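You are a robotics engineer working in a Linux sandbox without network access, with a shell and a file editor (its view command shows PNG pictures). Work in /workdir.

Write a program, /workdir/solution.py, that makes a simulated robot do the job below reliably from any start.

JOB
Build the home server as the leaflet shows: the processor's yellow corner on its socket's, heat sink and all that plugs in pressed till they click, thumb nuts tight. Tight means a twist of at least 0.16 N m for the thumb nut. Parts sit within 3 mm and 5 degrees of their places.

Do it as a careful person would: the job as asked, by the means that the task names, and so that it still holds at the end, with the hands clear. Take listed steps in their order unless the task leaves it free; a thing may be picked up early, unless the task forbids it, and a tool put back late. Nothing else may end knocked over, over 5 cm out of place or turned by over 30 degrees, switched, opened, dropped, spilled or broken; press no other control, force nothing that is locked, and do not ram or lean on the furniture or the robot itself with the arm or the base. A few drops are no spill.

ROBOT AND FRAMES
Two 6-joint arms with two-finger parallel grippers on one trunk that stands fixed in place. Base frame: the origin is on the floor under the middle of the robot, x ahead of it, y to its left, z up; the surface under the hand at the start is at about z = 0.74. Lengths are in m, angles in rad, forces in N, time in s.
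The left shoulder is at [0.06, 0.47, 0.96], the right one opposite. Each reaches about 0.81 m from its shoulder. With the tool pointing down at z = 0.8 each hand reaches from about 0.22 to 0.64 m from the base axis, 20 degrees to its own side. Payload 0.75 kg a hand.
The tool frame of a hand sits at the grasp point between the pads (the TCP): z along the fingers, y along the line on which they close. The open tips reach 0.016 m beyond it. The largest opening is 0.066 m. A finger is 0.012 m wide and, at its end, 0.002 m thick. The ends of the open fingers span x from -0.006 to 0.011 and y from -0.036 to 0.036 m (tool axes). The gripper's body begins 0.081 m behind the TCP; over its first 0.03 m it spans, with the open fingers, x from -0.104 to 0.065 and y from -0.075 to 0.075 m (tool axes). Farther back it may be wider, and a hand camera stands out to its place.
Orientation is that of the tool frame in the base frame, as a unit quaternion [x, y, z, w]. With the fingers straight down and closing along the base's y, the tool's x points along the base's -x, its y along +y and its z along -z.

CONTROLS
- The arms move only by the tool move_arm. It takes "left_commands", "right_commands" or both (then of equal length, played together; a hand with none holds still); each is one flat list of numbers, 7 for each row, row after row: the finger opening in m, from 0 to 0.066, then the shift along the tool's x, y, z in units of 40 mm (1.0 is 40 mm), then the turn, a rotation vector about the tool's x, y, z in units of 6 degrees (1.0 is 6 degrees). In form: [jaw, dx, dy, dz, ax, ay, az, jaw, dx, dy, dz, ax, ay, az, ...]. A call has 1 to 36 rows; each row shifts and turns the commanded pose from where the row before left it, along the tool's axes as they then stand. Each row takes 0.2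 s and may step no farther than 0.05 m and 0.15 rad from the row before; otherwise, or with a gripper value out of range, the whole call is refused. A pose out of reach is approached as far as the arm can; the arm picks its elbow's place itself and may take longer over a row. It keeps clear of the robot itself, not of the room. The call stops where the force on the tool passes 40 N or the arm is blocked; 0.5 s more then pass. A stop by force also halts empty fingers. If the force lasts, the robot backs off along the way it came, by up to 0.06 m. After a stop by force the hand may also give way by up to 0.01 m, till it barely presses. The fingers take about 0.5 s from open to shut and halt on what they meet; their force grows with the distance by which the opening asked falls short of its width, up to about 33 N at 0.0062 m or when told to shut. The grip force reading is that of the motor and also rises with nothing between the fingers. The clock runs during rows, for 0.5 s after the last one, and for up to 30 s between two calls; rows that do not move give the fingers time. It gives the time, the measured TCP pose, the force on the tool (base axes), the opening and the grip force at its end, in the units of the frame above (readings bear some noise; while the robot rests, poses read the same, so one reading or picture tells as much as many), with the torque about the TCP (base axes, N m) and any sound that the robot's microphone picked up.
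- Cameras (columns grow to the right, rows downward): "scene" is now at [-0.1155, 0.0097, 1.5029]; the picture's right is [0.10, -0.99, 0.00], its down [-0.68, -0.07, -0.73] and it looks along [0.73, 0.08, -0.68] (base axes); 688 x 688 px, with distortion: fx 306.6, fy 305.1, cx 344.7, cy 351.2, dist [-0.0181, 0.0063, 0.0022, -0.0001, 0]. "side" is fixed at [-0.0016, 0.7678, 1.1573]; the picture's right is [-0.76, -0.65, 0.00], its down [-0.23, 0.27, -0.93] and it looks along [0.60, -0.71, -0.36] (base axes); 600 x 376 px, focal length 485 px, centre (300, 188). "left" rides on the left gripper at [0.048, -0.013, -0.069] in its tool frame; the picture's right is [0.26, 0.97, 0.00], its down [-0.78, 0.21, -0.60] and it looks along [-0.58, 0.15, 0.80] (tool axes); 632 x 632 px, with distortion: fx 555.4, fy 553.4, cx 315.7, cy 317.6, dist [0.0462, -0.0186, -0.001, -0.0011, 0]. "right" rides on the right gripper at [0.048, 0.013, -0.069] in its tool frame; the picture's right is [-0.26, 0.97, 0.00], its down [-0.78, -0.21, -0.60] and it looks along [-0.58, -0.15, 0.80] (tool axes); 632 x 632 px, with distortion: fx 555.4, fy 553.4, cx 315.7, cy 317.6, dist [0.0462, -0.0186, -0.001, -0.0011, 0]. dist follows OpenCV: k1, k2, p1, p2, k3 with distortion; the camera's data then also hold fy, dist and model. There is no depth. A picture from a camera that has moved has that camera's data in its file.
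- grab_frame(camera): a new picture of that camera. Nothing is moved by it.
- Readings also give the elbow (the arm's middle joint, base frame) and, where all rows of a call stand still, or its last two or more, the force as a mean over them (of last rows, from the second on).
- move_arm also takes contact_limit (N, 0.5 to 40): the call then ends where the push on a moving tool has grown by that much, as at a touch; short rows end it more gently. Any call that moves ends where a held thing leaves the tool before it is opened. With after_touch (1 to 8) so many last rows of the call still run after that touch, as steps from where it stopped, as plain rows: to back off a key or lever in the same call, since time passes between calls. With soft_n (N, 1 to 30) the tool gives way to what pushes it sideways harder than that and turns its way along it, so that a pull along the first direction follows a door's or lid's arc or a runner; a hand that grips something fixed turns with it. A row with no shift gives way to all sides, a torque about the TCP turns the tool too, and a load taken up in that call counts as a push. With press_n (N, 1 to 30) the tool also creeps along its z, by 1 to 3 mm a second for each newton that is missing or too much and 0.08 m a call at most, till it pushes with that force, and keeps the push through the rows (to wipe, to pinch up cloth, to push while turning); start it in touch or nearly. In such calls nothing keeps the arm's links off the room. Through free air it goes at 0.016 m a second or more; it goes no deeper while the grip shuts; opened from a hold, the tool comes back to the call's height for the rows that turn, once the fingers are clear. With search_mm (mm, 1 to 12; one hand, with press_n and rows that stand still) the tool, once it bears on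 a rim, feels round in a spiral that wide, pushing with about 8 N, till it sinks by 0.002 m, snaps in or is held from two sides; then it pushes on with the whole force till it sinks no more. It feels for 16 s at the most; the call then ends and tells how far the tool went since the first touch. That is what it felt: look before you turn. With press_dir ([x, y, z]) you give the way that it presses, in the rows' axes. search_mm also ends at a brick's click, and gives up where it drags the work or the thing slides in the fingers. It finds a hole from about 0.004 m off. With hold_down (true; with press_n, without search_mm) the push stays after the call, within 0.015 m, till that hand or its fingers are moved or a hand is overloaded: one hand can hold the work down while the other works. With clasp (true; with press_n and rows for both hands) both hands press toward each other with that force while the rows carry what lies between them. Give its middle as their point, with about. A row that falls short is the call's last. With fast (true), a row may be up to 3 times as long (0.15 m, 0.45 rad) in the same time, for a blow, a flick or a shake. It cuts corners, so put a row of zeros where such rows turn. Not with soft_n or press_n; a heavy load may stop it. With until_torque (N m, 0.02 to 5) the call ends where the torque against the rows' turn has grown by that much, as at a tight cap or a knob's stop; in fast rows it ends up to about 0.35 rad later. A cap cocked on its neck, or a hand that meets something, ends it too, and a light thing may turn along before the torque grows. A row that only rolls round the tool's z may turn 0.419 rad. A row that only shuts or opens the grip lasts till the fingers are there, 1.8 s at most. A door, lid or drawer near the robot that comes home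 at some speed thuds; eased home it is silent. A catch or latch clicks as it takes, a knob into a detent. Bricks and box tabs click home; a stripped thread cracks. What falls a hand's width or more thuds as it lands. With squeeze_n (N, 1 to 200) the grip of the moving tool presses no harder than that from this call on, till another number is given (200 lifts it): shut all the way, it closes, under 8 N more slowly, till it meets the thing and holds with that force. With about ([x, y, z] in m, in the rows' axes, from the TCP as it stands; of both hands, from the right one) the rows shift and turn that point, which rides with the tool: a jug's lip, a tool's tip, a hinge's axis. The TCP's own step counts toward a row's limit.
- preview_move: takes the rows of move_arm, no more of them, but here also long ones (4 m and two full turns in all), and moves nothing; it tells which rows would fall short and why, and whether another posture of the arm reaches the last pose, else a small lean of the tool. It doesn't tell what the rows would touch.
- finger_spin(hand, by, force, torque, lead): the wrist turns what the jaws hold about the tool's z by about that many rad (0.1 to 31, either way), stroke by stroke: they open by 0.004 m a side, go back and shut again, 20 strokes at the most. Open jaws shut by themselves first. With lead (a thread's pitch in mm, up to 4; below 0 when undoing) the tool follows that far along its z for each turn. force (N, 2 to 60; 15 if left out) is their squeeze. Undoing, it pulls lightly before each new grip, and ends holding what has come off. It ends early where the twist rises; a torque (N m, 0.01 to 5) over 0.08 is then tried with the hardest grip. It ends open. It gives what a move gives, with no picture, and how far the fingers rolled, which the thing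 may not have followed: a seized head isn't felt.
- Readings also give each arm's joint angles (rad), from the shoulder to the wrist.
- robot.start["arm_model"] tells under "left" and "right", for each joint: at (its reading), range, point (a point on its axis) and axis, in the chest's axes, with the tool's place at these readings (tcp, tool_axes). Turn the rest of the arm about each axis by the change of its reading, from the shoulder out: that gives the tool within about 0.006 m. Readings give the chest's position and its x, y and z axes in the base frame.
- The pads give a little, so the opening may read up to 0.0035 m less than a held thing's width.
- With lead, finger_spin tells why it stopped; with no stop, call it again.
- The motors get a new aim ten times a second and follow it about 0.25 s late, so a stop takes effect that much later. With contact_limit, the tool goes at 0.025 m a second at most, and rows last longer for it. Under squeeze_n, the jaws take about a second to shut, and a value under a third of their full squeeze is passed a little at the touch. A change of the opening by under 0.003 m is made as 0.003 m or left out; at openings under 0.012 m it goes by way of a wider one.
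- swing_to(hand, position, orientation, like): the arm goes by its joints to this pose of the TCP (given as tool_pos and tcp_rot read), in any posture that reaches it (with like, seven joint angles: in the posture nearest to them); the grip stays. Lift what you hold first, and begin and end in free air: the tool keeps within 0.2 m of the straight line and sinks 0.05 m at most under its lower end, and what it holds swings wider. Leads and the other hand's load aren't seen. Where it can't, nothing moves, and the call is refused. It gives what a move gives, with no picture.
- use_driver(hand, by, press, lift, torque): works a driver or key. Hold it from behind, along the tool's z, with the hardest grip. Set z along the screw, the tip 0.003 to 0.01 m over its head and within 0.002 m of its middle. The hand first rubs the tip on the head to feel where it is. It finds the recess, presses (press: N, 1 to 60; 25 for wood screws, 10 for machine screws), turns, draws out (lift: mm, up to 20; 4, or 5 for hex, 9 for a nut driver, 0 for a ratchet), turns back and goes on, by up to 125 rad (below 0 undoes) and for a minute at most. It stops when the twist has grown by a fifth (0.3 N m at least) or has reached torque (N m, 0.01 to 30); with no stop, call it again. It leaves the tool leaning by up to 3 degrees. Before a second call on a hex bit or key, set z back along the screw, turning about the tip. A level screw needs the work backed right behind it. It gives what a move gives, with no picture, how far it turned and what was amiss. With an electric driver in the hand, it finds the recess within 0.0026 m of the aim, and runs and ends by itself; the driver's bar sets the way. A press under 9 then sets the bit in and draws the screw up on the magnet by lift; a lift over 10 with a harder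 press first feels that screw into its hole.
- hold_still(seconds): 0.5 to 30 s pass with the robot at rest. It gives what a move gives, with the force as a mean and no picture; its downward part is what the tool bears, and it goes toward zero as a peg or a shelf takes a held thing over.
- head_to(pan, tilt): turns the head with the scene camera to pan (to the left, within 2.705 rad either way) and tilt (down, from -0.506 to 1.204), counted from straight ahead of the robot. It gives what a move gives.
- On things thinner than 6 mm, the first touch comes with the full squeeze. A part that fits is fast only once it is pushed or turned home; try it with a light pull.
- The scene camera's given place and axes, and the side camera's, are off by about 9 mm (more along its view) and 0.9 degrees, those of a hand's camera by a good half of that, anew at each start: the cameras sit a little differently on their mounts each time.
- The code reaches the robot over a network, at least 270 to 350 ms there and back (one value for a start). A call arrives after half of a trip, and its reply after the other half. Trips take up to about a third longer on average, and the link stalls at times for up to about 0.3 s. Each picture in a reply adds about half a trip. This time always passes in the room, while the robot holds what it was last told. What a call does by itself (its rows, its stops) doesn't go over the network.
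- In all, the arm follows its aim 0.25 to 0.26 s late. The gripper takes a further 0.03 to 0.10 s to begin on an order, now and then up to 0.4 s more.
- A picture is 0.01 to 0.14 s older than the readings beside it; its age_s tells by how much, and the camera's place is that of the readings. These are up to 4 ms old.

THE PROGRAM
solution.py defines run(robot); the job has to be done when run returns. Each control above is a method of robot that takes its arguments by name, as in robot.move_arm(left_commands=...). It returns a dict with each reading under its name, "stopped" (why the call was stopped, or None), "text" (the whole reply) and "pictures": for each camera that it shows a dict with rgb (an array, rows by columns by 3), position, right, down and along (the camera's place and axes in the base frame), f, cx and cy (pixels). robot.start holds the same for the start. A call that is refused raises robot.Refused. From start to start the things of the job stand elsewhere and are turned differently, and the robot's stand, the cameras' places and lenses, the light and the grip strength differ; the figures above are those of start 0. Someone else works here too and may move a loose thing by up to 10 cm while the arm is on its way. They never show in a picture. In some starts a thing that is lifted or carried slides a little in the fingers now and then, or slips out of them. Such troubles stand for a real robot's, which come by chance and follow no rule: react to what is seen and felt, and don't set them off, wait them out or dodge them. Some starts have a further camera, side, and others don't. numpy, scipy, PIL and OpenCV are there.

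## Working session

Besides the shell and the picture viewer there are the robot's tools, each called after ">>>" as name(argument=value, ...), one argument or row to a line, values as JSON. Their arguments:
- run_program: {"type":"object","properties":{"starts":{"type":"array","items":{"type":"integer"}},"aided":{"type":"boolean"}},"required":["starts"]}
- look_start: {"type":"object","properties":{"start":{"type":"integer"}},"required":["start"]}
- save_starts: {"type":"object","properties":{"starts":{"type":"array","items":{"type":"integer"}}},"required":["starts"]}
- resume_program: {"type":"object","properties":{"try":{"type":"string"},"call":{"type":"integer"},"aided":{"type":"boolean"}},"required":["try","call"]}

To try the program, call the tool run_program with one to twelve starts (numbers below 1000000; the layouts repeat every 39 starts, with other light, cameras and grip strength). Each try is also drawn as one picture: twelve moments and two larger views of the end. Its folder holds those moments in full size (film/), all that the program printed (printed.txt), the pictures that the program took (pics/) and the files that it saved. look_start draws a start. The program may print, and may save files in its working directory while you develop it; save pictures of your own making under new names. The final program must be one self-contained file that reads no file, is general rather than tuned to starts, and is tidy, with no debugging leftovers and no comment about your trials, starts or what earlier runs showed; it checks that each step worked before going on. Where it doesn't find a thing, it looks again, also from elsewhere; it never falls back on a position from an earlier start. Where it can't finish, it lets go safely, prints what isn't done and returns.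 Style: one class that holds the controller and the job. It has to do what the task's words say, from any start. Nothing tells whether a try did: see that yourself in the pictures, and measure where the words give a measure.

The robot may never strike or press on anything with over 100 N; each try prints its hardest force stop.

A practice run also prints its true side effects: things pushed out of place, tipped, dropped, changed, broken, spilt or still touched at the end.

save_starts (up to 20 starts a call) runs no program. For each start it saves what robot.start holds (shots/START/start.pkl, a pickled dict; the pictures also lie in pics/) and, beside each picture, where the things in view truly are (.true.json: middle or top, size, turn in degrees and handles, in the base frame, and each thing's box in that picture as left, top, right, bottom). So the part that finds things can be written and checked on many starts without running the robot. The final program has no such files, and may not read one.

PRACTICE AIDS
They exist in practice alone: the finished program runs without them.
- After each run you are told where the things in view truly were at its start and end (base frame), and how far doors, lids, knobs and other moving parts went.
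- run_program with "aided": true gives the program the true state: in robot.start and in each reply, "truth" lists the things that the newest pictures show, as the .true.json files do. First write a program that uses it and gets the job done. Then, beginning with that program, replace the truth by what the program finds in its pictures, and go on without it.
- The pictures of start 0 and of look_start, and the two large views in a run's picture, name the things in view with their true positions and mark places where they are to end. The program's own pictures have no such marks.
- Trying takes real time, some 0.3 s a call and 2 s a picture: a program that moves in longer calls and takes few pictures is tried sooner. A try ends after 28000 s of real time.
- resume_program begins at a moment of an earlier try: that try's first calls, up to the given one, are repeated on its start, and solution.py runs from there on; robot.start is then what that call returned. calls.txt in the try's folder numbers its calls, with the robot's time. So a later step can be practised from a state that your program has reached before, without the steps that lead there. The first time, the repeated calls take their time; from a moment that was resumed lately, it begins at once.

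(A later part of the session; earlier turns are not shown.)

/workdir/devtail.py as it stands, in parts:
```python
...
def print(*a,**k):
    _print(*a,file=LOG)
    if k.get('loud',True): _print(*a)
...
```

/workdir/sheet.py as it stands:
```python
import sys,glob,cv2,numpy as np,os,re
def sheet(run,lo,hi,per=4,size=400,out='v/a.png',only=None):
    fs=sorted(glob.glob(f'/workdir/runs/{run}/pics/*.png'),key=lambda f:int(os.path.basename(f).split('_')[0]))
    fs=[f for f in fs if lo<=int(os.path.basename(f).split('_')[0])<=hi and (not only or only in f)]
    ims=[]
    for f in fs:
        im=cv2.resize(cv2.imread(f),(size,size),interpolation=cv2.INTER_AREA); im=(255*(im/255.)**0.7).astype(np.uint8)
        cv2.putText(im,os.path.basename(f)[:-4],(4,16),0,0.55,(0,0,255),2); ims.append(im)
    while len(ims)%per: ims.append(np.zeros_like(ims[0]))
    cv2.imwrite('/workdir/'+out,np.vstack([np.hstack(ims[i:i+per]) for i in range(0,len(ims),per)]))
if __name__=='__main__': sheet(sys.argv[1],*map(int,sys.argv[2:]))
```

>>> run_program(
  starts=[299,300,301,302,303,304,305,306,307,308,309,310],
  aided=false,
)

```text
start 299: the program ran to its end; ended at 2655 s after 1160 calls; force stops 0; side effects: none; picture: runs/052_start299/film.png
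truly, at the start (base frame, m): server chassis middle [0.461, -0.026, 0.81], turned 7.0 degrees; processor middle [0.5, 0.17, 0.758], turned -90.0 degrees; spacer tube middle [0.604, -0.212, 0.803], turned -89.0 degrees; spacer tube middle [0.606, -0.272, 0.803], turned -89.0 degrees; spacer tube middle [0.607, -0.332, 0.803], turned -89.0 degrees; spacer tube middle [0.608, -0.392, 0.803], turned -89.0 degrees; clear cover middle [0.458, -0.305, 0.771], turned -89.0 degrees; heat sink middle [0.4, 0.325, 0.759], turned -90.0 degrees; memory module middle [0.5, 0.35, 0.762], turned -90.0 degrees; memory module middle [0.5, 0.31, 0.762], turned -90.0 degrees; boot stick middle [0.595, 0.17, 0.765], turned -90.0 degrees; network card middle [0.5, 0.27, 0.775], turned -90.0 degrees; controller card middle [0.5, 0.23, 0.777], turned -90.0 degrees; red drive middle [0.595, 0.27, 0.797], turned -90.0 degrees; yellow drive middle [0.595, 0.35, 0.797], turned -90.0 degrees; blue drive middle [0.595, 0.23, 0.797], turned -90.0 degrees
truly, at the end (base frame, m): server chassis middle [0.392, -0.017, 0.81], turned -89.0 degrees; processor middle [0.351, 0.034, 0.763], turned -89.0 degrees; spacer tube middle [0.472, 0.086, 0.807], turned 38.0 degrees; spacer tube middle [0.476, -0.118, 0.807], turned -106.0 degrees; spacer tube middle [0.308, 0.083, 0.807], turned -32.0 degrees; spacer tube middle [0.312, -0.121, 0.807], turned 2.0 degrees; clear cover middle [0.391, -0.018, 0.879], turned 91.0 degrees; heat sink middle [0.351, 0.034, 0.781], turned -89.0 degrees; memory module middle [0.352, -0.026, 0.774], turned -89.0 degrees; memory module middle [0.353, -0.053, 0.774], turned -89.0 degrees; boot stick middle [0.432, 0.059, 0.777], turned -89.0 degrees; network card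 middle [0.353, -0.082, 0.787], turned -89.0 degrees; controller card middle [0.434, -0.088, 0.789], turned -89.0 degrees; red drive middle [0.432, 0.028, 0.81], turned -89.0 degrees; yellow drive middle [0.433, 0.0, 0.81], turned -89.0 degrees; blue drive middle [0.433, -0.028, 0.81], turned -89.0 degrees
The far right thumb nut is tight: it bears 0.33 N m.
The near right thumb nut is tight: it bears 0.46 N m.
The near left thumb nut is tight: it bears 0.42 N m.
The far left thumb nut is tight: it bears 0.34 N m.
The server is built.

start 300: the program ran to its end; ended at 2868 s after 1289 calls; force stops 0; side effects: none; picture: runs/052_start300/film.png
truly, at the start (base frame, m): server chassis middle [0.481, -0.119, 0.81], turned 15.0 degrees; processor middle [0.54, 0.073, 0.758], turned -91.0 degrees; spacer tube middle [0.625, -0.316, 0.803], turned -88.0 degrees; spacer tube middle [0.627, -0.376, 0.803], turned -88.0 degrees; spacer tube middle [0.629, -0.436, 0.803], turned -88.0 degrees; spacer tube middle [0.631, -0.496, 0.803], turned -88.0 degrees; clear cover middle [0.46, -0.436, 0.771], turned -176.0 degrees; heat sink middle [0.443, 0.23, 0.759], turned -91.0 degrees; memory module middle [0.543, 0.253, 0.762], turned -91.0 degrees; memory module middle [0.543, 0.213, 0.762], turned -91.0 degrees; boot stick middle [0.635, 0.072, 0.765], turned -91.0 degrees; network card middle [0.542, 0.173, 0.775], turned -91.0 degrees; controller card middle [0.541, 0.133, 0.777], turned -91.0 degrees; red drive middle [0.637, 0.172, 0.797], turned -91.0 degrees; yellow drive middle [0.638, 0.252, 0.797], turned -91.0 degrees; blue drive middle [0.636, 0.132, 0.797], turned -91.0 degrees
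truly, at the end (base frame, m): server chassis middle [0.447, -0.126, 0.81], turned -89.0 degrees; processor middle [0.407, -0.074, 0.763], turned -89.0 degrees; spacer tube middle [0.528, -0.023, 0.807], turned 0.0 degrees; spacer tube middle [0.531, -0.227, 0.807], turned -86.0 degrees; spacer tube middle [0.364, -0.025, 0.807], turned 1.0 degrees; spacer tube middle [0.367, -0.229, 0.807], turned 74.0 degrees; clear cover middle [0.447, -0.126, 0.879], turned -89.0 degrees; heat sink middle [0.406, -0.074, 0.781], turned -89.0 degrees; memory module middle [0.407, -0.134, 0.774], turned -89.0 degrees; memory module middle [0.408, -0.161, 0.774], turned -89.0 degrees; boot stick middle [0.487, -0.049, 0.777], turned -89.0 degrees; network card middle [0.408, -0.19, 0.787], turned -89.0 degrees; controller card middle [0.489, -0.197, 0.789], turned -89.0 degrees; red drive middle [0.487, -0.08, 0.81], turned -89.0 degrees; yellow drive middle [0.488, -0.108, 0.81], turned -89.0 degrees; blue drive middle [0.488, -0.136, 0.81], turned -89.0 degrees
The far right thumb nut is tight: it bears 0.53 N m.
The near right thumb nut is tight: it bears 0.41 N m.
The near left thumb nut is tight: it bears 0.37 N m.
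Setback: the fingers do not get round the far left thumb nut.
The far left thumb nut is tight: it bears 0.38 N m.
The server is built.

start 301: the program ran to its end; ended at 2520 s after 1123 calls; force stops 0; side effects: none; picture: runs/052_start301/film.png
truly, at the start (base frame, m): server chassis middle [0.545, 0.078, 0.81], turned -89.0 degrees; processor middle [0.523, 0.279, 0.758], turned -93.0 degrees; spacer tube middle [0.653, -0.105, 0.803], turned -90.0 degrees; spacer tube middle [0.653, -0.165, 0.803], turned -90.0 degrees; spacer tube middle [0.653, -0.225, 0.803], turned -90.0 degrees; spacer tube middle [0.653, -0.285, 0.803], turned -90.0 degrees; clear cover middle [0.505, -0.314, 0.769], turned -94.0 degrees; heat sink middle [0.432, 0.439, 0.759], turned -93.0 degrees; memory module middle [0.533, 0.459, 0.762], turned -93.0 degrees; memory module middle [0.531, 0.419, 0.762], turned -93.0 degrees; boot stick middle [0.618, 0.274, 0.765], turned -93.0 degrees; network card middle [0.529, 0.379, 0.775], turned -93.0 degrees; controller card middle [0.527, 0.339, 0.777], turned -93.0 degrees; red drive middle [0.624, 0.373, 0.797], turned -93.0 degrees; yellow drive middle [0.628, 0.453, 0.797], turned -93.0 degrees; blue drive middle [0.621, 0.334, 0.797], turned -93.0 degrees
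truly, at the end (base frame, m): server chassis middle [0.442, 0.067, 0.81], turned -86.0 degrees; processor middle [0.399, 0.116, 0.763], turned -86.0 degrees; spacer tube middle [0.518, 0.174, 0.807], turned -22.0 degrees; spacer tube middle [0.53, -0.03, 0.807], turned -103.0 degrees; spacer tube middle [0.354, 0.163, 0.807], turned -43.0 degrees; spacer tube middle [0.367, -0.041, 0.807], turned -12.0 degrees; clear cover middle [0.442, 0.066, 0.879], turned -86.0 degrees; heat sink middle [0.399, 0.116, 0.781], turned -86.0 degrees; memory module middle [0.403, 0.056, 0.774], turned -86.0 degrees; memory module middle [0.404, 0.029, 0.774], turned -86.0 degrees; boot stick middle [0.478, 0.145, 0.777], turned -86.0 degrees; network card middle [0.406, 0.0, 0.787], turned -86.0 degrees; controller card middle [0.488, -0.002, 0.789], turned -86.0 degrees; red drive middle [0.48, 0.114, 0.81], turned -86.0 degrees; yellow drive middle [0.482, 0.086, 0.81], turned -86.0 degrees; blue drive middle [0.484, 0.058, 0.81], turned -87.0 degrees
Setback: the right hand was stopped on its way (stopped in row 8 (right hand): the held thing left the tool; the commanded pose is now the measured one).
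The far right thumb nut is tight: it bears 0.31 N m.
The near right thumb nut is tight: it bears 0.35 N m.
The near left thumb nut is tight: it bears 0.48 N m.
The far left thumb nut is tight: it bears 0.38 N m.
The server is built.

start 302: the program ran to its end; ended at 2290 s after 1012 calls; force stops 0; side effects: none; picture: runs/052_start302/film.png
truly, at the start (base frame, m): server chassis middle [0.446, -0.021, 0.81], turned -85.0 degrees; processor middle [0.449, 0.172, 0.758], turned -89.0 degrees; spacer tube middle [0.547, -0.21, 0.803], turned -88.0 degrees; spacer tube middle [0.549, -0.27, 0.803], turned -88.0 degrees; spacer tube middle [0.551, -0.33, 0.803], turned -88.0 degrees; spacer tube middle [0.552, -0.39, 0.803], turned -88.0 degrees; clear cover middle [0.362, -0.328, 0.771], turned -86.0 degrees; heat sink middle [0.346, 0.324, 0.759], turned -89.0 degrees; memory module middle [0.445, 0.352, 0.762], turned -89.0 degrees; memory module middle [0.446, 0.312, 0.762], turned -89.0 degrees; boot stick middle [0.544, 0.174, 0.765], turned -89.0 degrees; network card middle [0.447, 0.272, 0.775], turned -89.0 degrees; controller card middle [0.448, 0.232, 0.777], turned -89.0 degrees; red drive middle [0.542, 0.274, 0.797], turned -89.0 degrees; yellow drive middle [0.54, 0.354, 0.797], turned -89.0 degrees; blue drive middle [0.543, 0.234, 0.797], turned -89.0 degrees
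truly, at the end (base frame, m): server chassis middle [0.368, 0.017, 0.81], turned -90.0 degrees; processor middle [0.327, 0.069, 0.763], turned -89.0 degrees; spacer tube middle [0.45, 0.119, 0.807], turned -28.0 degrees; spacer tube middle [0.45, -0.085, 0.807], turned -108.0 degrees; spacer tube middle [0.285, 0.119, 0.807], turned 1.0 degrees; spacer tube middle [0.286, -0.085, 0.807], turned 2.0 degrees; clear cover middle [0.368, 0.018, 0.879], turned -90.0 degrees; heat sink middle [0.328, 0.069, 0.781], turned -90.0 degrees; memory module middle [0.327, 0.009, 0.774], turned -90.0 degrees; memory module middle [0.328, -0.018, 0.774], turned -90.0 degrees; boot stick middle [0.408, 0.093, 0.777], turned -90.0 degrees; network card middle [0.328, -0.047, 0.787], turned -90.0 degrees; controller card middle [0.409, -0.055, 0.789], turned -90.0 degrees; red drive middle [0.409, 0.062, 0.81], turned -90.0 degrees; yellow drive middle [0.409, 0.034, 0.81], turned -90.0 degrees; blue drive middle [0.409, 0.006, 0.81], turned -90.0 degrees
The far right thumb nut is tight: it bears 0.41 N m.
The near right thumb nut is tight: it bears 0.36 N m.
The near left thumb nut is tight: it bears 0.38 N m.
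The far left thumb nut is tight: it bears 0.38 N m.
The server is built.

start 303: the program ran to its end; ended at 2389 s after 1056 calls; force stops 1, the hardest at 44 N; side effects: none; picture: runs/052_start303/film.png
truly, at the start (base frame, m): server chassis middle [0.515, -0.07, 0.81], turned -90.0 degrees; processor middle [0.5, 0.12, 0.758], turned -90.0 degrees; spacer tube middle [0.592, -0.244, 0.803], turned -90.0 degrees; spacer tube middle [0.592, -0.304, 0.803], turned -90.0 degrees; spacer tube middle [0.592, -0.364, 0.803], turned -90.0 degrees; spacer tube middle [0.593, -0.424, 0.803], turned -90.0 degrees; clear cover middle [0.432, -0.398, 0.771], turned 87.0 degrees; heat sink middle [0.4, 0.275, 0.759], turned -90.0 degrees; memory module middle [0.5, 0.3, 0.762], turned -90.0 degrees; memory module middle [0.5, 0.26, 0.762], turned -90.0 degrees; boot stick middle [0.595, 0.12, 0.765], turned -90.0 degrees; network card middle [0.5, 0.22, 0.775], turned -90.0 degrees; controller card middle [0.5, 0.18, 0.777], turned -90.0 degrees; red drive middle [0.595, 0.22, 0.797], turned -90.0 degrees; yellow drive middle [0.595, 0.3, 0.797], turned -90.0 degrees; blue drive middle [0.595, 0.18, 0.797], turned -90.0 degrees
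truly, at the end (base frame, m): server chassis middle [0.393, -0.049, 0.81], turned -93.0 degrees; processor middle [0.355, 0.005, 0.763], turned -93.0 degrees; spacer tube middle [0.479, 0.049, 0.807], turned 30.0 degrees; spacer tube middle [0.469, -0.156, 0.807], turned -110.0 degrees; spacer tube middle [0.316, 0.056, 0.807], turned 12.0 degrees; spacer tube middle [0.305, -0.147, 0.807], turned -14.0 degrees; clear cover middle [0.394, -0.049, 0.879], turned -93.0 degrees; heat sink middle [0.355, 0.005, 0.781], turned -93.0 degrees; memory module middle [0.353, -0.055, 0.774], turned -93.0 degrees; memory module middle [0.351, -0.082, 0.774], turned -93.0 degrees; boot stick middle [0.437, 0.025, 0.777], turned -93.0 degrees; network card middle [0.349, -0.111, 0.787], turned -93.0 degrees; controller card middle [0.43, -0.123, 0.789], turned -93.0 degrees; red drive middle [0.436, -0.006, 0.81], turned -93.0 degrees; yellow drive middle [0.434, -0.034, 0.81], turned -93.0 degrees; blue drive middle [0.433, -0.062, 0.81], turned -93.0 degrees
The far right thumb nut is tight: it bears 0.34 N m.
The near right thumb nut is tight: it bears 0.36 N m.
The near left thumb nut is tight: it bears 0.34 N m.
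The far left thumb nut is tight: it bears 0.38 N m.
The server is built.

start 304: the program ran to its end; ended at 2121 s after 915 calls; force stops 0; side effects: none; picture: runs/052_start304/film.png
truly, at the start (base frame, m): server chassis middle [0.518, 0.034, 0.81], turned -85.0 degrees; processor middle [0.478, 0.227, 0.758], turned -93.0 degrees; spacer tube middle [0.594, -0.159, 0.803], turned -90.0 degrees; spacer tube middle [0.594, -0.219, 0.803], turned -90.0 degrees; spacer tube middle [0.595, -0.279, 0.803], turned -90.0 degrees; spacer tube middle [0.595, -0.339, 0.803], turned -90.0 degrees; clear cover middle [0.446, -0.25, 0.771], turned -90.0 degrees; heat sink middle [0.385, 0.386, 0.759], turned -93.0 degrees; memory module middle [0.486, 0.407, 0.762], turned -93.0 degrees; memory module middle [0.485, 0.367, 0.762], turned -93.0 degrees; boot stick middle [0.573, 0.223, 0.765], turned -93.0 degrees; network card middle [0.483, 0.327, 0.775], turned -93.0 degrees; controller card middle [0.481, 0.287, 0.777], turned -93.0 degrees; red drive middle [0.578, 0.323, 0.797], turned -93.0 degrees; yellow drive middle [0.581, 0.402, 0.797], turned -93.0 degrees; blue drive middle [0.576, 0.283, 0.797], turned -93.0 degrees
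truly, at the end (base frame, m): server chassis middle [0.396, 0.027, 0.81], turned -95.0 degrees; processor middle [0.36, 0.083, 0.763], turned -95.0 degrees; spacer tube middle [0.486, 0.122, 0.807], turned 0.0 degrees; spacer tube middle [0.47, -0.081, 0.807], turned -70.0 degrees; spacer tube middle [0.323, 0.136, 0.807], turned 13.0 degrees; spacer tube middle [0.305, -0.067, 0.807], turned -24.0 degrees; clear cover middle [0.396, 0.027, 0.879], turned 85.0 degrees; heat sink middle [0.36, 0.083, 0.781], turned -94.0 degrees; memory module middle [0.355, 0.023, 0.774], turned -95.0 degrees; memory module middle [0.353, -0.004, 0.774], turned -95.0 degrees; boot stick middle [0.443, 0.1, 0.777], turned -95.0 degrees; network card middle [0.35, -0.033, 0.787], turned -95.0 degrees; controller card middle [0.431, -0.048, 0.789], turned -94.0 degrees; red drive middle [0.44, 0.069, 0.81], turned -95.0 degrees; yellow drive middle [0.438, 0.041, 0.81], turned -95.0 degrees; blue drive middle [0.436, 0.013, 0.81], turned -95.0 degrees
The far right thumb nut is tight: it bears 0.43 N m.
The near right thumb nut is tight: it bears 0.36 N m.
The near left thumb nut is tight: it bears 0.39 N m.
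The far left thumb nut is tight: it bears 0.48 N m.
The server is built.

start 305: the program ran to its end; ended at 2276 s after 975 calls; force stops 0; side effects: none; picture: runs/052_start305/film.png
truly, at the start (base frame, m): server chassis middle [0.454, -0.019, 0.81], turned -83.0 degrees; processor middle [0.428, 0.18, 0.758], turned -95.0 degrees; spacer tube middle [0.553, -0.205, 0.803], turned -90.0 degrees; spacer tube middle [0.553, -0.265, 0.803], turned -90.0 degrees; spacer tube middle [0.553, -0.325, 0.803], turned -90.0 degrees; spacer tube middle [0.553, -0.385, 0.803], turned -90.0 degrees; clear cover middle [0.405, -0.295, 0.771], turned -90.0 degrees; heat sink middle [0.343, 0.344, 0.759], turned -95.0 degrees; memory module middle [0.445, 0.36, 0.762], turned -95.0 degrees; memory module middle [0.441, 0.32, 0.762], turned -95.0 degrees; boot stick middle [0.523, 0.172, 0.765], turned -95.0 degrees; network card middle [0.437, 0.28, 0.775], turned -95.0 degrees; controller card middle [0.434, 0.24, 0.777], turned -95.0 degrees; red drive middle [0.532, 0.271, 0.797], turned -95.0 degrees; yellow drive middle [0.539, 0.351, 0.797], turned -95.0 degrees; blue drive middle [0.528, 0.232, 0.797], turned -95.0 degrees
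truly, at the end (base frame, m): server chassis middle [0.364, 0.017, 0.81], turned -90.0 degrees; processor middle [0.324, 0.069, 0.763], turned -90.0 degrees; spacer tube middle [0.445, 0.12, 0.807], turned -36.0 degrees; spacer tube middle [0.447, -0.085, 0.807], turned -27.0 degrees; spacer tube middle [0.281, 0.118, 0.807], turned 0.0 degrees; spacer tube middle [0.283, -0.085, 0.807], turned -48.0 degrees; clear cover middle [0.364, 0.017, 0.879], turned -90.0 degrees; heat sink middle [0.324, 0.069, 0.781], turned -90.0 degrees; memory module middle [0.324, 0.009, 0.774], turned -90.0 degrees; memory module middle [0.324, -0.018, 0.775], turned -90.0 degrees; boot stick middle [0.404, 0.093, 0.777], turned -90.0 degrees; network card middle [0.324, -0.047, 0.787], turned -90.0 degrees; controller card middle [0.405, -0.055, 0.789], turned -90.0 degrees; red drive middle [0.405, 0.062, 0.81], turned -89.0 degrees; yellow drive middle [0.405, 0.034, 0.81], turned -90.0 degrees; blue drive middle [0.405, 0.006, 0.81], turned -90.0 degrees
Setback: the near right spacer tube does not go in.
The far right thumb nut is tight: it bears 0.29 N m.
The near right thumb nut is tight: it bears 0.30 N m.
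The near left thumb nut is tight: it bears 0.38 N m.
The far left thumb nut is tight: it bears 0.48 N m.
The server is built.

start 306: the program ran to its end; ended at 2367 s after 1019 calls; force stops 0; side effects: none; picture: runs/052_start306/film.png
truly, at the start (base frame, m): server chassis middle [0.379, -0.115, 0.81], turned -96.0 degrees; processor middle [0.402, 0.082, 0.758], turned -90.0 degrees; spacer tube middle [0.494, -0.317, 0.803], turned -90.0 degrees; spacer tube middle [0.494, -0.377, 0.803], turned -90.0 degrees; spacer tube middle [0.494, -0.437, 0.803], turned -90.0 degrees; spacer tube middle [0.494, -0.497, 0.803], turned -90.0 degrees; clear cover middle [0.346, -0.408, 0.771], turned -90.0 degrees; heat sink middle [0.301, 0.237, 0.759], turned -90.0 degrees; memory module middle [0.401, 0.262, 0.762], turned -90.0 degrees; memory module middle [0.401, 0.222, 0.762], turned -90.0 degrees; boot stick middle [0.497, 0.082, 0.765], turned -90.0 degrees; network card middle [0.401, 0.182, 0.775], turned -90.0 degrees; controller card middle [0.401, 0.142, 0.777], turned -90.0 degrees; red drive middle [0.496, 0.182, 0.797], turned -90.0 degrees; yellow drive middle [0.496, 0.262, 0.797], turned -90.0 degrees; blue drive middle [0.496, 0.142, 0.797], turned -90.0 degrees
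truly, at the end (base frame, m): server chassis middle [0.358, -0.116, 0.81], turned -90.0 degrees; processor middle [0.317, -0.063, 0.763], turned -90.0 degrees; spacer tube middle [0.44, -0.013, 0.807], turned 23.0 degrees; spacer tube middle [0.44, -0.217, 0.807], turned -16.0 degrees; spacer tube middle [0.275, -0.014, 0.807], turned -178.0 degrees; spacer tube middle [0.276, -0.218, 0.807], turned 1.0 degrees; clear cover middle [0.359, -0.116, 0.879], turned -90.0 degrees; heat sink middle [0.318, -0.064, 0.781], turned -90.0 degrees; memory module middle [0.318, -0.124, 0.774], turned -90.0 degrees; memory module middle [0.318, -0.151, 0.774], turned -90.0 degrees; boot stick middle [0.399, -0.04, 0.777], turned -90.0 degrees; network card middle [0.318, -0.18, 0.787], turned -90.0 degrees; controller card middle [0.399, -0.188, 0.79], turned -90.0 degrees; red drive middle [0.399, -0.071, 0.81], turned -90.0 degrees; yellow drive middle [0.399, -0.099, 0.81], turned -90.0 degrees; blue drive middle [0.399, -0.127, 0.81], turned -90.0 degrees
Setback: the far left spacer tube cannot be lined up.
The far right thumb nut is tight: it bears 0.39 N m.
The near right thumb nut is tight: it bears 0.56 N m.
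The near left thumb nut is tight: it bears 0.40 N m.
The far left thumb nut is tight: it bears 0.45 N m.
The server is built.

start 307: the program ran to its end; ended at 2226 s after 942 calls; force stops 0; side effects: none; picture: runs/052_start307/film.png
truly, at the start (base frame, m): server chassis middle [0.377, -0.025, 0.81], turned -86.0 degrees; processor middle [0.4, 0.17, 0.758], turned -90.0 degrees; spacer tube middle [0.503, -0.205, 0.803], turned -90.0 degrees; spacer tube middle [0.503, -0.265, 0.803], turned -90.0 degrees; spacer tube middle [0.503, -0.325, 0.803], turned -90.0 degrees; spacer tube middle [0.503, -0.385, 0.803], turned -90.0 degrees; clear cover middle [0.33, -0.309, 0.771], turned -166.0 degrees; heat sink middle [0.3, 0.325, 0.759], turned -90.0 degrees; memory module middle [0.4, 0.35, 0.762], turned -90.0 degrees; memory module middle [0.4, 0.31, 0.762], turned -90.0 degrees; boot stick middle [0.495, 0.17, 0.765], turned -90.0 degrees; network card middle [0.4, 0.27, 0.775], turned -90.0 degrees; controller card middle [0.4, 0.23, 0.777], turned -90.0 degrees; red drive middle [0.495, 0.27, 0.797], turned -90.0 degrees; yellow drive middle [0.495, 0.35, 0.797], turned -90.0 degrees; blue drive middle [0.495, 0.23, 0.797], turned -90.0 degrees
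truly, at the end (base frame, m): server chassis middle [0.367, 0.019, 0.81], turned -92.0 degrees; processor middle [0.329, 0.072, 0.763], turned -92.0 degrees; spacer tube middle [0.452, 0.119, 0.807], turned -5.0 degrees; spacer tube middle [0.446, -0.085, 0.807], turned -107.0 degrees; spacer tube middle [0.289, 0.123, 0.807], turned 73.0 degrees; spacer tube middle [0.283, -0.081, 0.807], turned -17.0 degrees; clear cover middle [0.366, 0.018, 0.879], turned 88.0 degrees; heat sink middle [0.329, 0.072, 0.781], turned -92.0 degrees; memory module middle [0.327, 0.012, 0.774], turned -92.0 degrees; memory module middle [0.326, -0.015, 0.774], turned -92.0 degrees; boot stick middle [0.411, 0.094, 0.777], turned -92.0 degrees; network card middle [0.325, -0.044, 0.787], turned -92.0 degrees; controller card middle [0.406, -0.054, 0.789], turned -92.0 degrees; red drive middle [0.41, 0.063, 0.81], turned -91.0 degrees; yellow drive middle [0.409, 0.035, 0.81], turned -92.0 degrees; blue drive middle [0.408, 0.007, 0.81], turned -92.0 degrees
Setback: the clear cover is not where it was.
The far right thumb nut is tight: it bears 0.41 N m.
The near right thumb nut is tight: it bears 0.42 N m.
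The near left thumb nut is tight: it bears 0.36 N m.
The far left thumb nut is tight: it bears 0.44 N m.
The server is built.

start 308: the program ran to its end; ended at 2110 s after 908 calls; force stops 0; side effects: none; picture: runs/052_start308/film.png
truly, at the start (base frame, m): server chassis middle [0.404, -0.019, 0.81], turned -89.0 degrees; processor middle [0.4, 0.17, 0.758], turned -90.0 degrees; spacer tube middle [0.505, -0.211, 0.803], turned -90.0 degrees; spacer tube middle [0.506, -0.271, 0.803], turned -90.0 degrees; spacer tube middle [0.506, -0.331, 0.803], turned -90.0 degrees; spacer tube middle [0.506, -0.391, 0.803], turned -90.0 degrees; clear cover middle [0.358, -0.302, 0.771], turned -90.0 degrees; heat sink middle [0.3, 0.325, 0.759], turned -90.0 degrees; memory module middle [0.4, 0.35, 0.762], turned -90.0 degrees; memory module middle [0.4, 0.31, 0.762], turned -90.0 degrees; boot stick middle [0.495, 0.17, 0.765], turned -90.0 degrees; network card middle [0.4, 0.27, 0.775], turned -90.0 degrees; controller card middle [0.4, 0.23, 0.777], turned -90.0 degrees; red drive middle [0.495, 0.27, 0.797], turned -90.0 degrees; yellow drive middle [0.495, 0.35, 0.797], turned -90.0 degrees; blue drive middle [0.495, 0.23, 0.797], turned -90.0 degrees
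truly, at the end (base frame, m): server chassis middle [0.363, 0.018, 0.81], turned -91.0 degrees; processor middle [0.324, 0.071, 0.763], turned -91.0 degrees; spacer tube middle [0.446, 0.119, 0.807], turned -8.0 degrees; spacer tube middle [0.444, -0.085, 0.807], turned -27.0 degrees; spacer tube middle [0.282, 0.121, 0.807], turned 73.0 degrees; spacer tube middle [0.28, -0.083, 0.807], turned -18.0 degrees; clear cover middle [0.363, 0.018, 0.879], turned -91.0 degrees; heat sink middle [0.324, 0.071, 0.781], turned -90.0 degrees; memory module middle [0.323, 0.011, 0.774], turned -91.0 degrees; memory module middle [0.323, -0.016, 0.774], turned -91.0 degrees; boot stick middle [0.405, 0.094, 0.777], turned -90.0 degrees; network card middle [0.323, -0.046, 0.787], turned -91.0 degrees; controller card middle [0.403, -0.054, 0.789], turned -91.0 degrees; red drive middle [0.405, 0.063, 0.81], turned -90.0 degrees; yellow drive middle [0.404, 0.035, 0.81], turned -91.0 degrees; blue drive middle [0.404, 0.007, 0.81], turned -91.0 degrees
The far right thumb nut is tight: it bears 0.41 N m.
The near right thumb nut is tight: it bears 0.40 N m.
The near left thumb nut is tight: it bears 0.49 N m.
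The far left thumb nut is tight: it bears 0.30 N m.
The server is built.

start 309: the program ran to its end; ended at 2682 s after 1230 calls; force stops 0; side effects: none; picture: runs/052_start309/film.png
truly, at the start (base frame, m): server chassis middle [0.479, 0.061, 0.81], turned -5.0 degrees; processor middle [0.502, 0.273, 0.758], turned -91.0 degrees; spacer tube middle [0.61, -0.105, 0.803], turned -91.0 degrees; spacer tube middle [0.61, -0.165, 0.803], turned -91.0 degrees; spacer tube middle [0.609, -0.225, 0.803], turned -91.0 degrees; spacer tube middle [0.609, -0.285, 0.803], turned -91.0 degrees; clear cover middle [0.462, -0.193, 0.771], turned -91.0 degrees; heat sink middle [0.405, 0.43, 0.759], turned -91.0 degrees; memory module middle [0.506, 0.453, 0.762], turned -91.0 degrees; memory module middle [0.505, 0.413, 0.762], turned -91.0 degrees; boot stick middle [0.597, 0.271, 0.765], turned -91.0 degrees; network card middle [0.504, 0.373, 0.775], turned -91.0 degrees; controller card middle [0.503, 0.333, 0.777], turned -91.0 degrees; red drive middle [0.599, 0.371, 0.797], turned -91.0 degrees; yellow drive middle [0.601, 0.451, 0.797], turned -91.0 degrees; blue drive middle [0.598, 0.331, 0.797], turned -91.0 degrees
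truly, at the end (base frame, m): server chassis middle [0.391, 0.069, 0.81], turned -87.0 degrees; processor middle [0.348, 0.119, 0.763], turned -87.0 degrees; spacer tube middle [0.468, 0.176, 0.807], turned -42.0 degrees; spacer tube middle [0.479, -0.028, 0.807], turned -114.0 degrees; spacer tube middle [0.304, 0.167, 0.807], turned 78.0 degrees; spacer tube middle [0.315, -0.037, 0.807], turned -13.0 degrees; clear cover middle [0.392, 0.07, 0.879], turned 93.0 degrees; heat sink middle [0.349, 0.119, 0.781], turned -87.0 degrees; memory module middle [0.352, 0.059, 0.774], turned -87.0 degrees; memory module middle [0.354, 0.032, 0.774], turned -87.0 degrees; boot stick middle [0.428, 0.147, 0.777], turned -86.0 degrees; network card middle [0.355, 0.003, 0.787], turned -87.0 degrees; controller card middle [0.436, 0.0, 0.789], turned -87.0 degrees; red drive middle [0.43, 0.117, 0.81], turned -87.0 degrees; yellow drive middle [0.431, 0.089, 0.81], turned -87.0 degrees; blue drive middle [0.433, 0.061, 0.81], turned -87.0 degrees
The far right thumb nut is tight: it bears 0.43 N m.
The near right thumb nut is tight: it bears 0.34 N m.
The near left thumb nut is tight: it bears 0.43 N m.
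The far left thumb nut is tight: it bears 0.43 N m.
The server is built.

start 310: the program ran to its end; ended at 2480 s after 1089 calls; force stops 0; side effects: none; picture: runs/052_start310/film.png
truly, at the start (base frame, m): server chassis middle [0.452, -0.067, 0.81], turned -94.0 degrees; processor middle [0.442, 0.131, 0.758], turned -87.0 degrees; spacer tube middle [0.553, -0.265, 0.803], turned -88.0 degrees; spacer tube middle [0.555, -0.325, 0.803], turned -88.0 degrees; spacer tube middle [0.557, -0.385, 0.803], turned -88.0 degrees; spacer tube middle [0.559, -0.445, 0.803], turned -88.0 degrees; clear cover middle [0.408, -0.36, 0.771], turned -88.0 degrees; heat sink middle [0.334, 0.281, 0.759], turned -87.0 degrees; memory module middle [0.432, 0.311, 0.762], turned -87.0 degrees; memory module middle [0.435, 0.271, 0.762], turned -87.0 degrees; boot stick middle [0.537, 0.136, 0.765], turned -87.0 degrees; network card middle [0.437, 0.231, 0.775], turned -87.0 degrees; controller card middle [0.439, 0.191, 0.777], turned -87.0 degrees; red drive middle [0.532, 0.236, 0.797], turned -87.0 degrees; yellow drive middle [0.527, 0.316, 0.797], turned -87.0 degrees; blue drive middle [0.534, 0.196, 0.797], turned -87.0 degrees
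truly, at the end (base frame, m): server chassis middle [0.356, -0.073, 0.81], turned -90.0 degrees; processor middle [0.316, -0.02, 0.763], turned -90.0 degrees; spacer tube middle [0.438, 0.03, 0.807], turned 42.0 degrees; spacer tube middle [0.438, -0.175, 0.807], turned -105.0 degrees; spacer tube middle [0.274, 0.029, 0.807], turned 86.0 degrees; spacer tube middle [0.274, -0.175, 0.807], turned 1.0 degrees; clear cover middle [0.357, -0.073, 0.879], turned -90.0 degrees; heat sink middle [0.316, -0.021, 0.781], turned -90.0 degrees; memory module middle [0.316, -0.081, 0.774], turned -90.0 degrees; memory module middle [0.316, -0.108, 0.774], turned -90.0 degrees; boot stick middle [0.397, 0.003, 0.777], turned -90.0 degrees; network card middle [0.317, -0.137, 0.788], turned -90.0 degrees; controller card middle [0.397, -0.145, 0.789], turned -90.0 degrees; red drive middle [0.397, -0.028, 0.81], turned -89.0 degrees; yellow drive middle [0.397, -0.056, 0.81], turned -90.0 degrees; blue drive middle [0.397, -0.084, 0.81], turned -90.0 degrees
Setback: the far right spacer tube is not where it was.
The far right thumb nut is tight: it bears 0.38 N m.
The near right thumb nut is tight: it bears 0.36 N m.
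The near left thumb nut is tight: it bears 0.32 N m.
The far left thumb nut is tight: it bears 0.40 N m.
The server is built.
```

```bash
cd /workdir && cp -r src old/src_052 && cp solution.py old/solution_052.py && python3 - <<'EOF'
import cv2,glob,numpy as np,os
ims=[]
for s in range(299,311):
    f=sorted(glob.glob(f'runs/052_start{s}/film/*.png'))[-1]; im=cv2.imread(f)
    if s==299: print(im.shape)
    h,w=im.shape[:2]
    hsv=cv2.cvtColor(im,cv2.COLOR_BGR2HSV); g=((hsv[...,0]>60)&(hsv[...,0]<88)&(hsv[...,1]>90)&(hsv[...,2]>30)).astype(np.uint8)
    ys,xs=np.nonzero(cv2.morphologyEx(g,cv2.MORPH_OPEN,np.ones((2,2)))); cx,cy=int(np.median(xs)),int(np.median(ys))
    x0,y0=np.clip(cx-130,0,w-260),np.clip(cy-125,0,h-190)
    c=cv2.resize(im[y0:y0+190,x0:x0+260],None,fx=2,fy=2,interpolation=cv2.INTER_CUBIC); c=(255*(c/255.)**0.7).astype(np.uint8)
    cv2.putText(c,str(s),(4,20),0,0.7,(0,0,255),2); ims.append(c)
cv2.imwrite('v/a.png',np.vstack([np.hstack(ims[i:i+3]) for i in range(0,12,3)]))
EOF
for s in 301 303; do ls runs/052_start$s/pics | grep scene.png | sort -n | tr '\n' ' '; echo; done; grep -v -E "s (move_arm|grab_frame)$" runs/052_start303/calls.txt | head
```

```text
(400, 640, 3)
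000_scene.png 004_scene.png 089_scene.png 488_scene.png 518_scene.png 783_scene.png 1055_scene.png 1190_scene.png 
000_scene.png 004_scene.png 071_scene.png 109_scene.png 555_scene.png 1100_scene.png 1121_scene.png 
```

View /workdir/v/a.png

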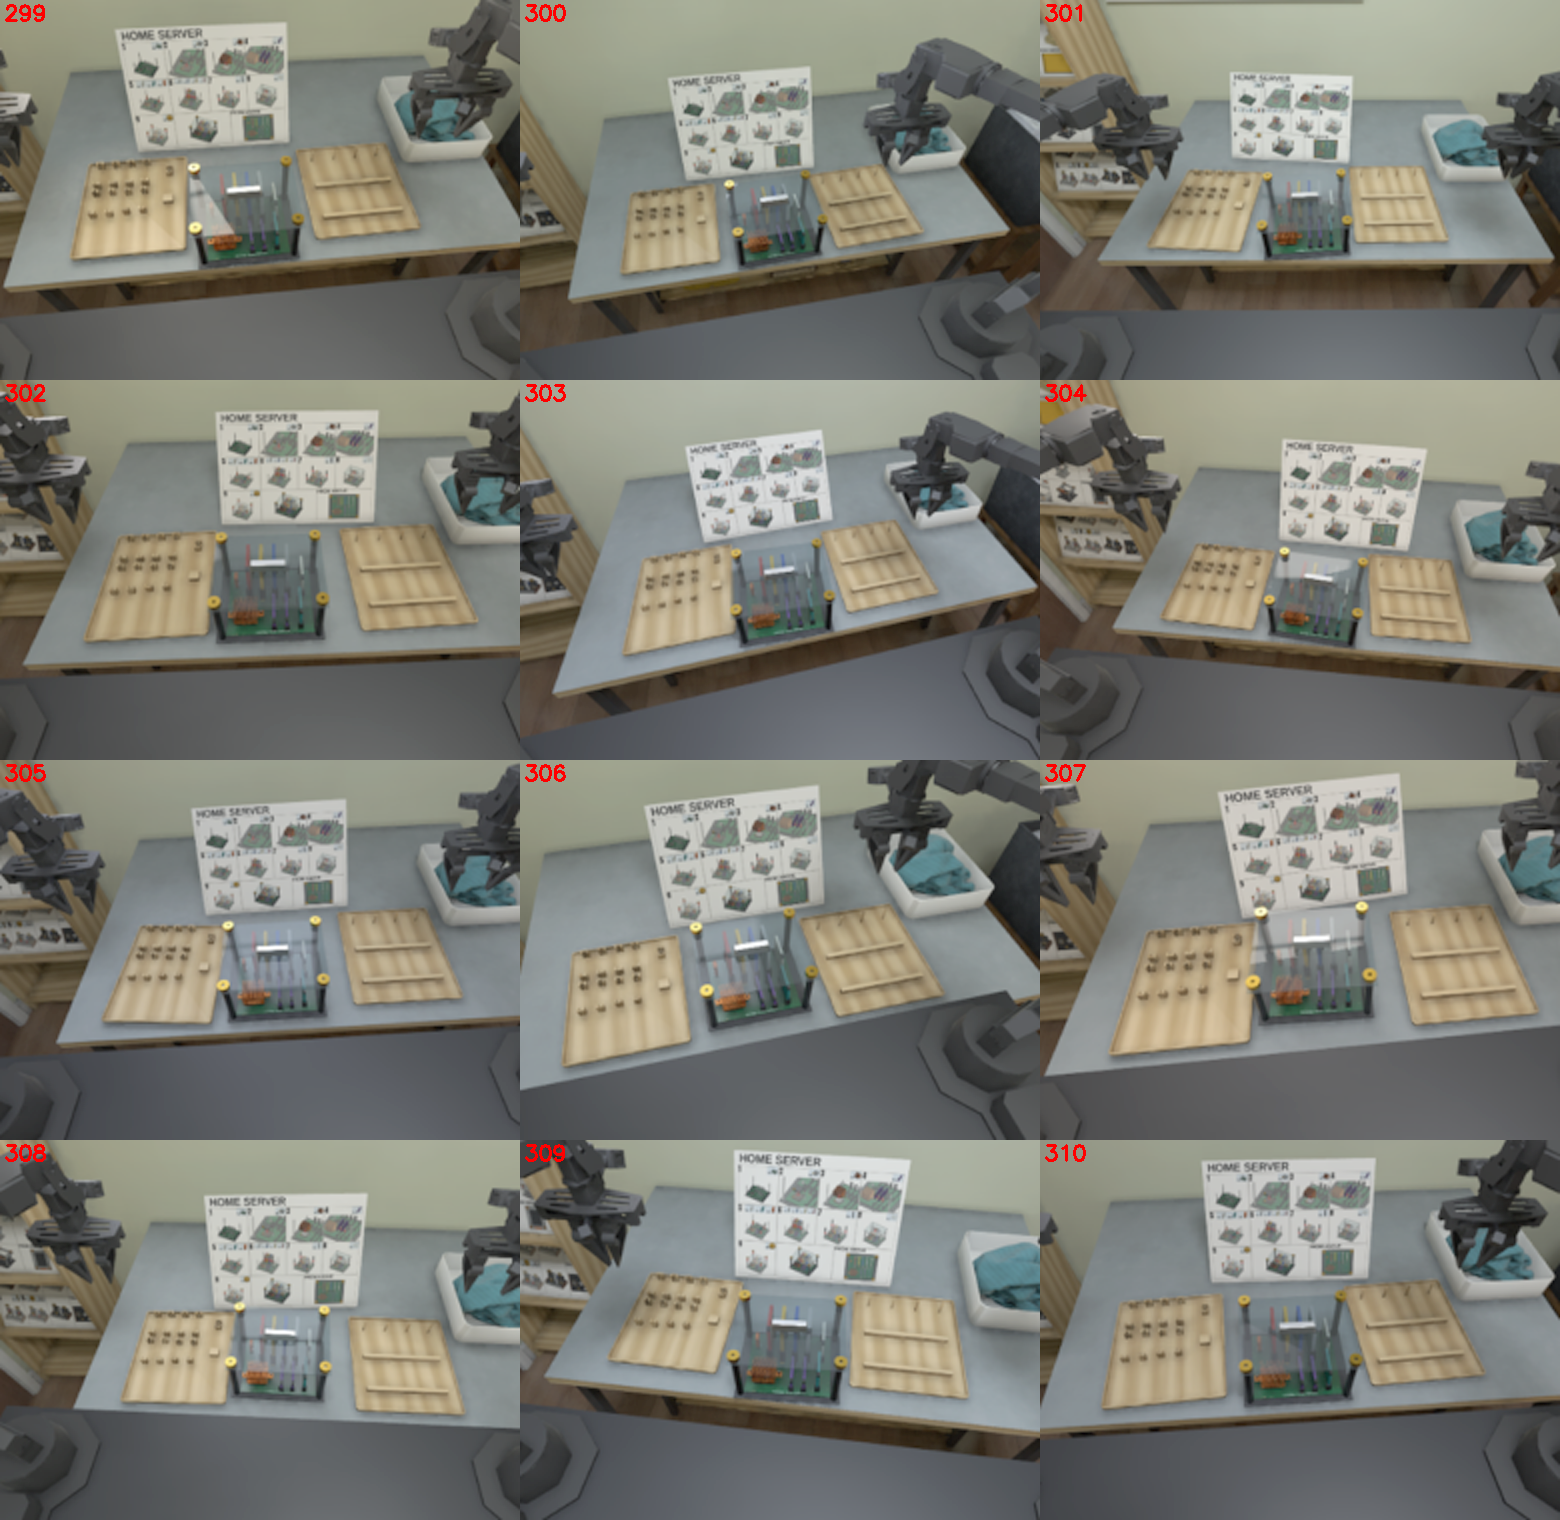

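```bash
cd /workdir && ls runs/052_start310/pics | grep scene.png | sort -n | tr '\n' ' '; python3 -c "
from sheet import *
sheet('052_start301',755,800,4,360,'v/a.png')"; cmp solution.py runs/052_start299/solution.py && echo same; python3 - <<'EOF'
import re,glob
v=[float(x) for f in glob.glob('/workdir/runs/052*/printed.txt') for x in re.findall(r'bears ([\d.]+) N',open(f).read())]
print(len(v),min(v),max(v))
EOF
```

```text
000_scene.png 004_scene.png 066_scene.png 108_scene.png 581_scene.png 1106_scene.png 1134_scene.png 1154_scene.png same
48 0.29 0.56
```

View /workdir/v/a.png

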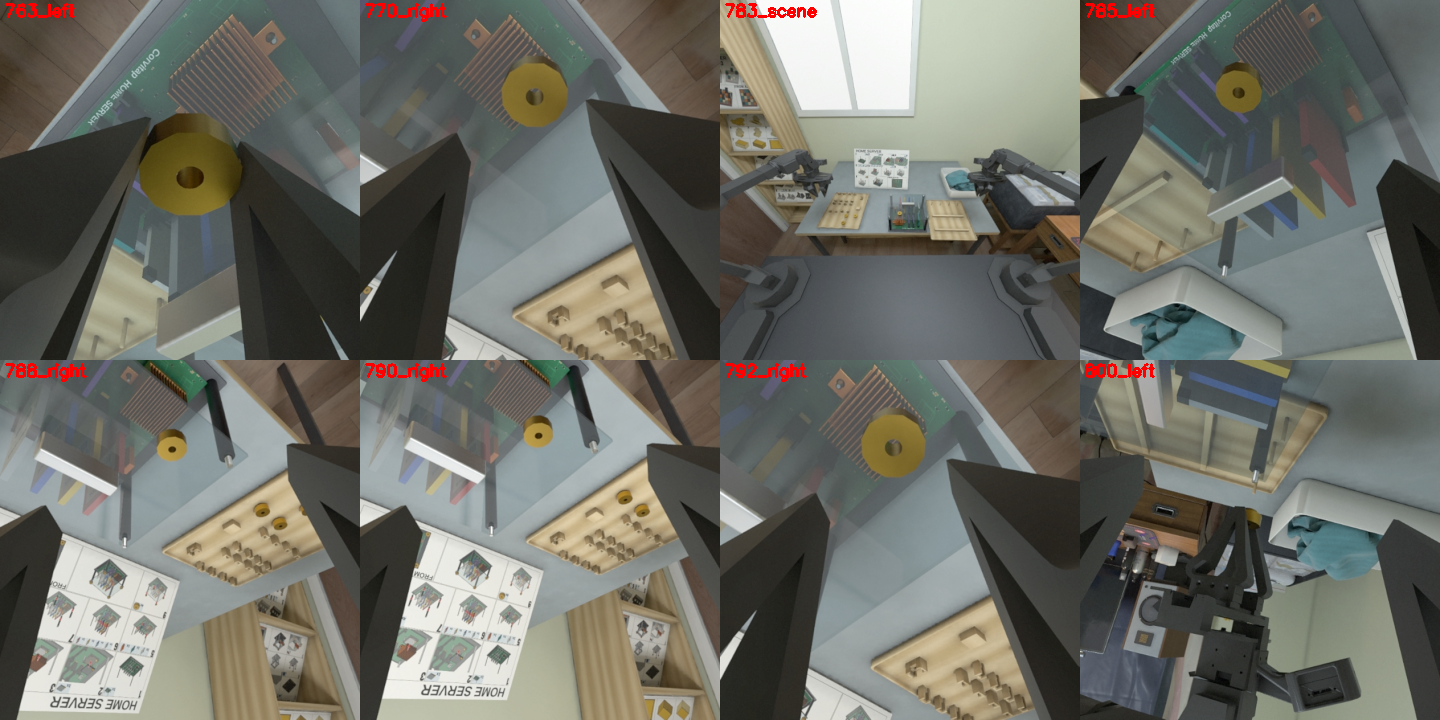

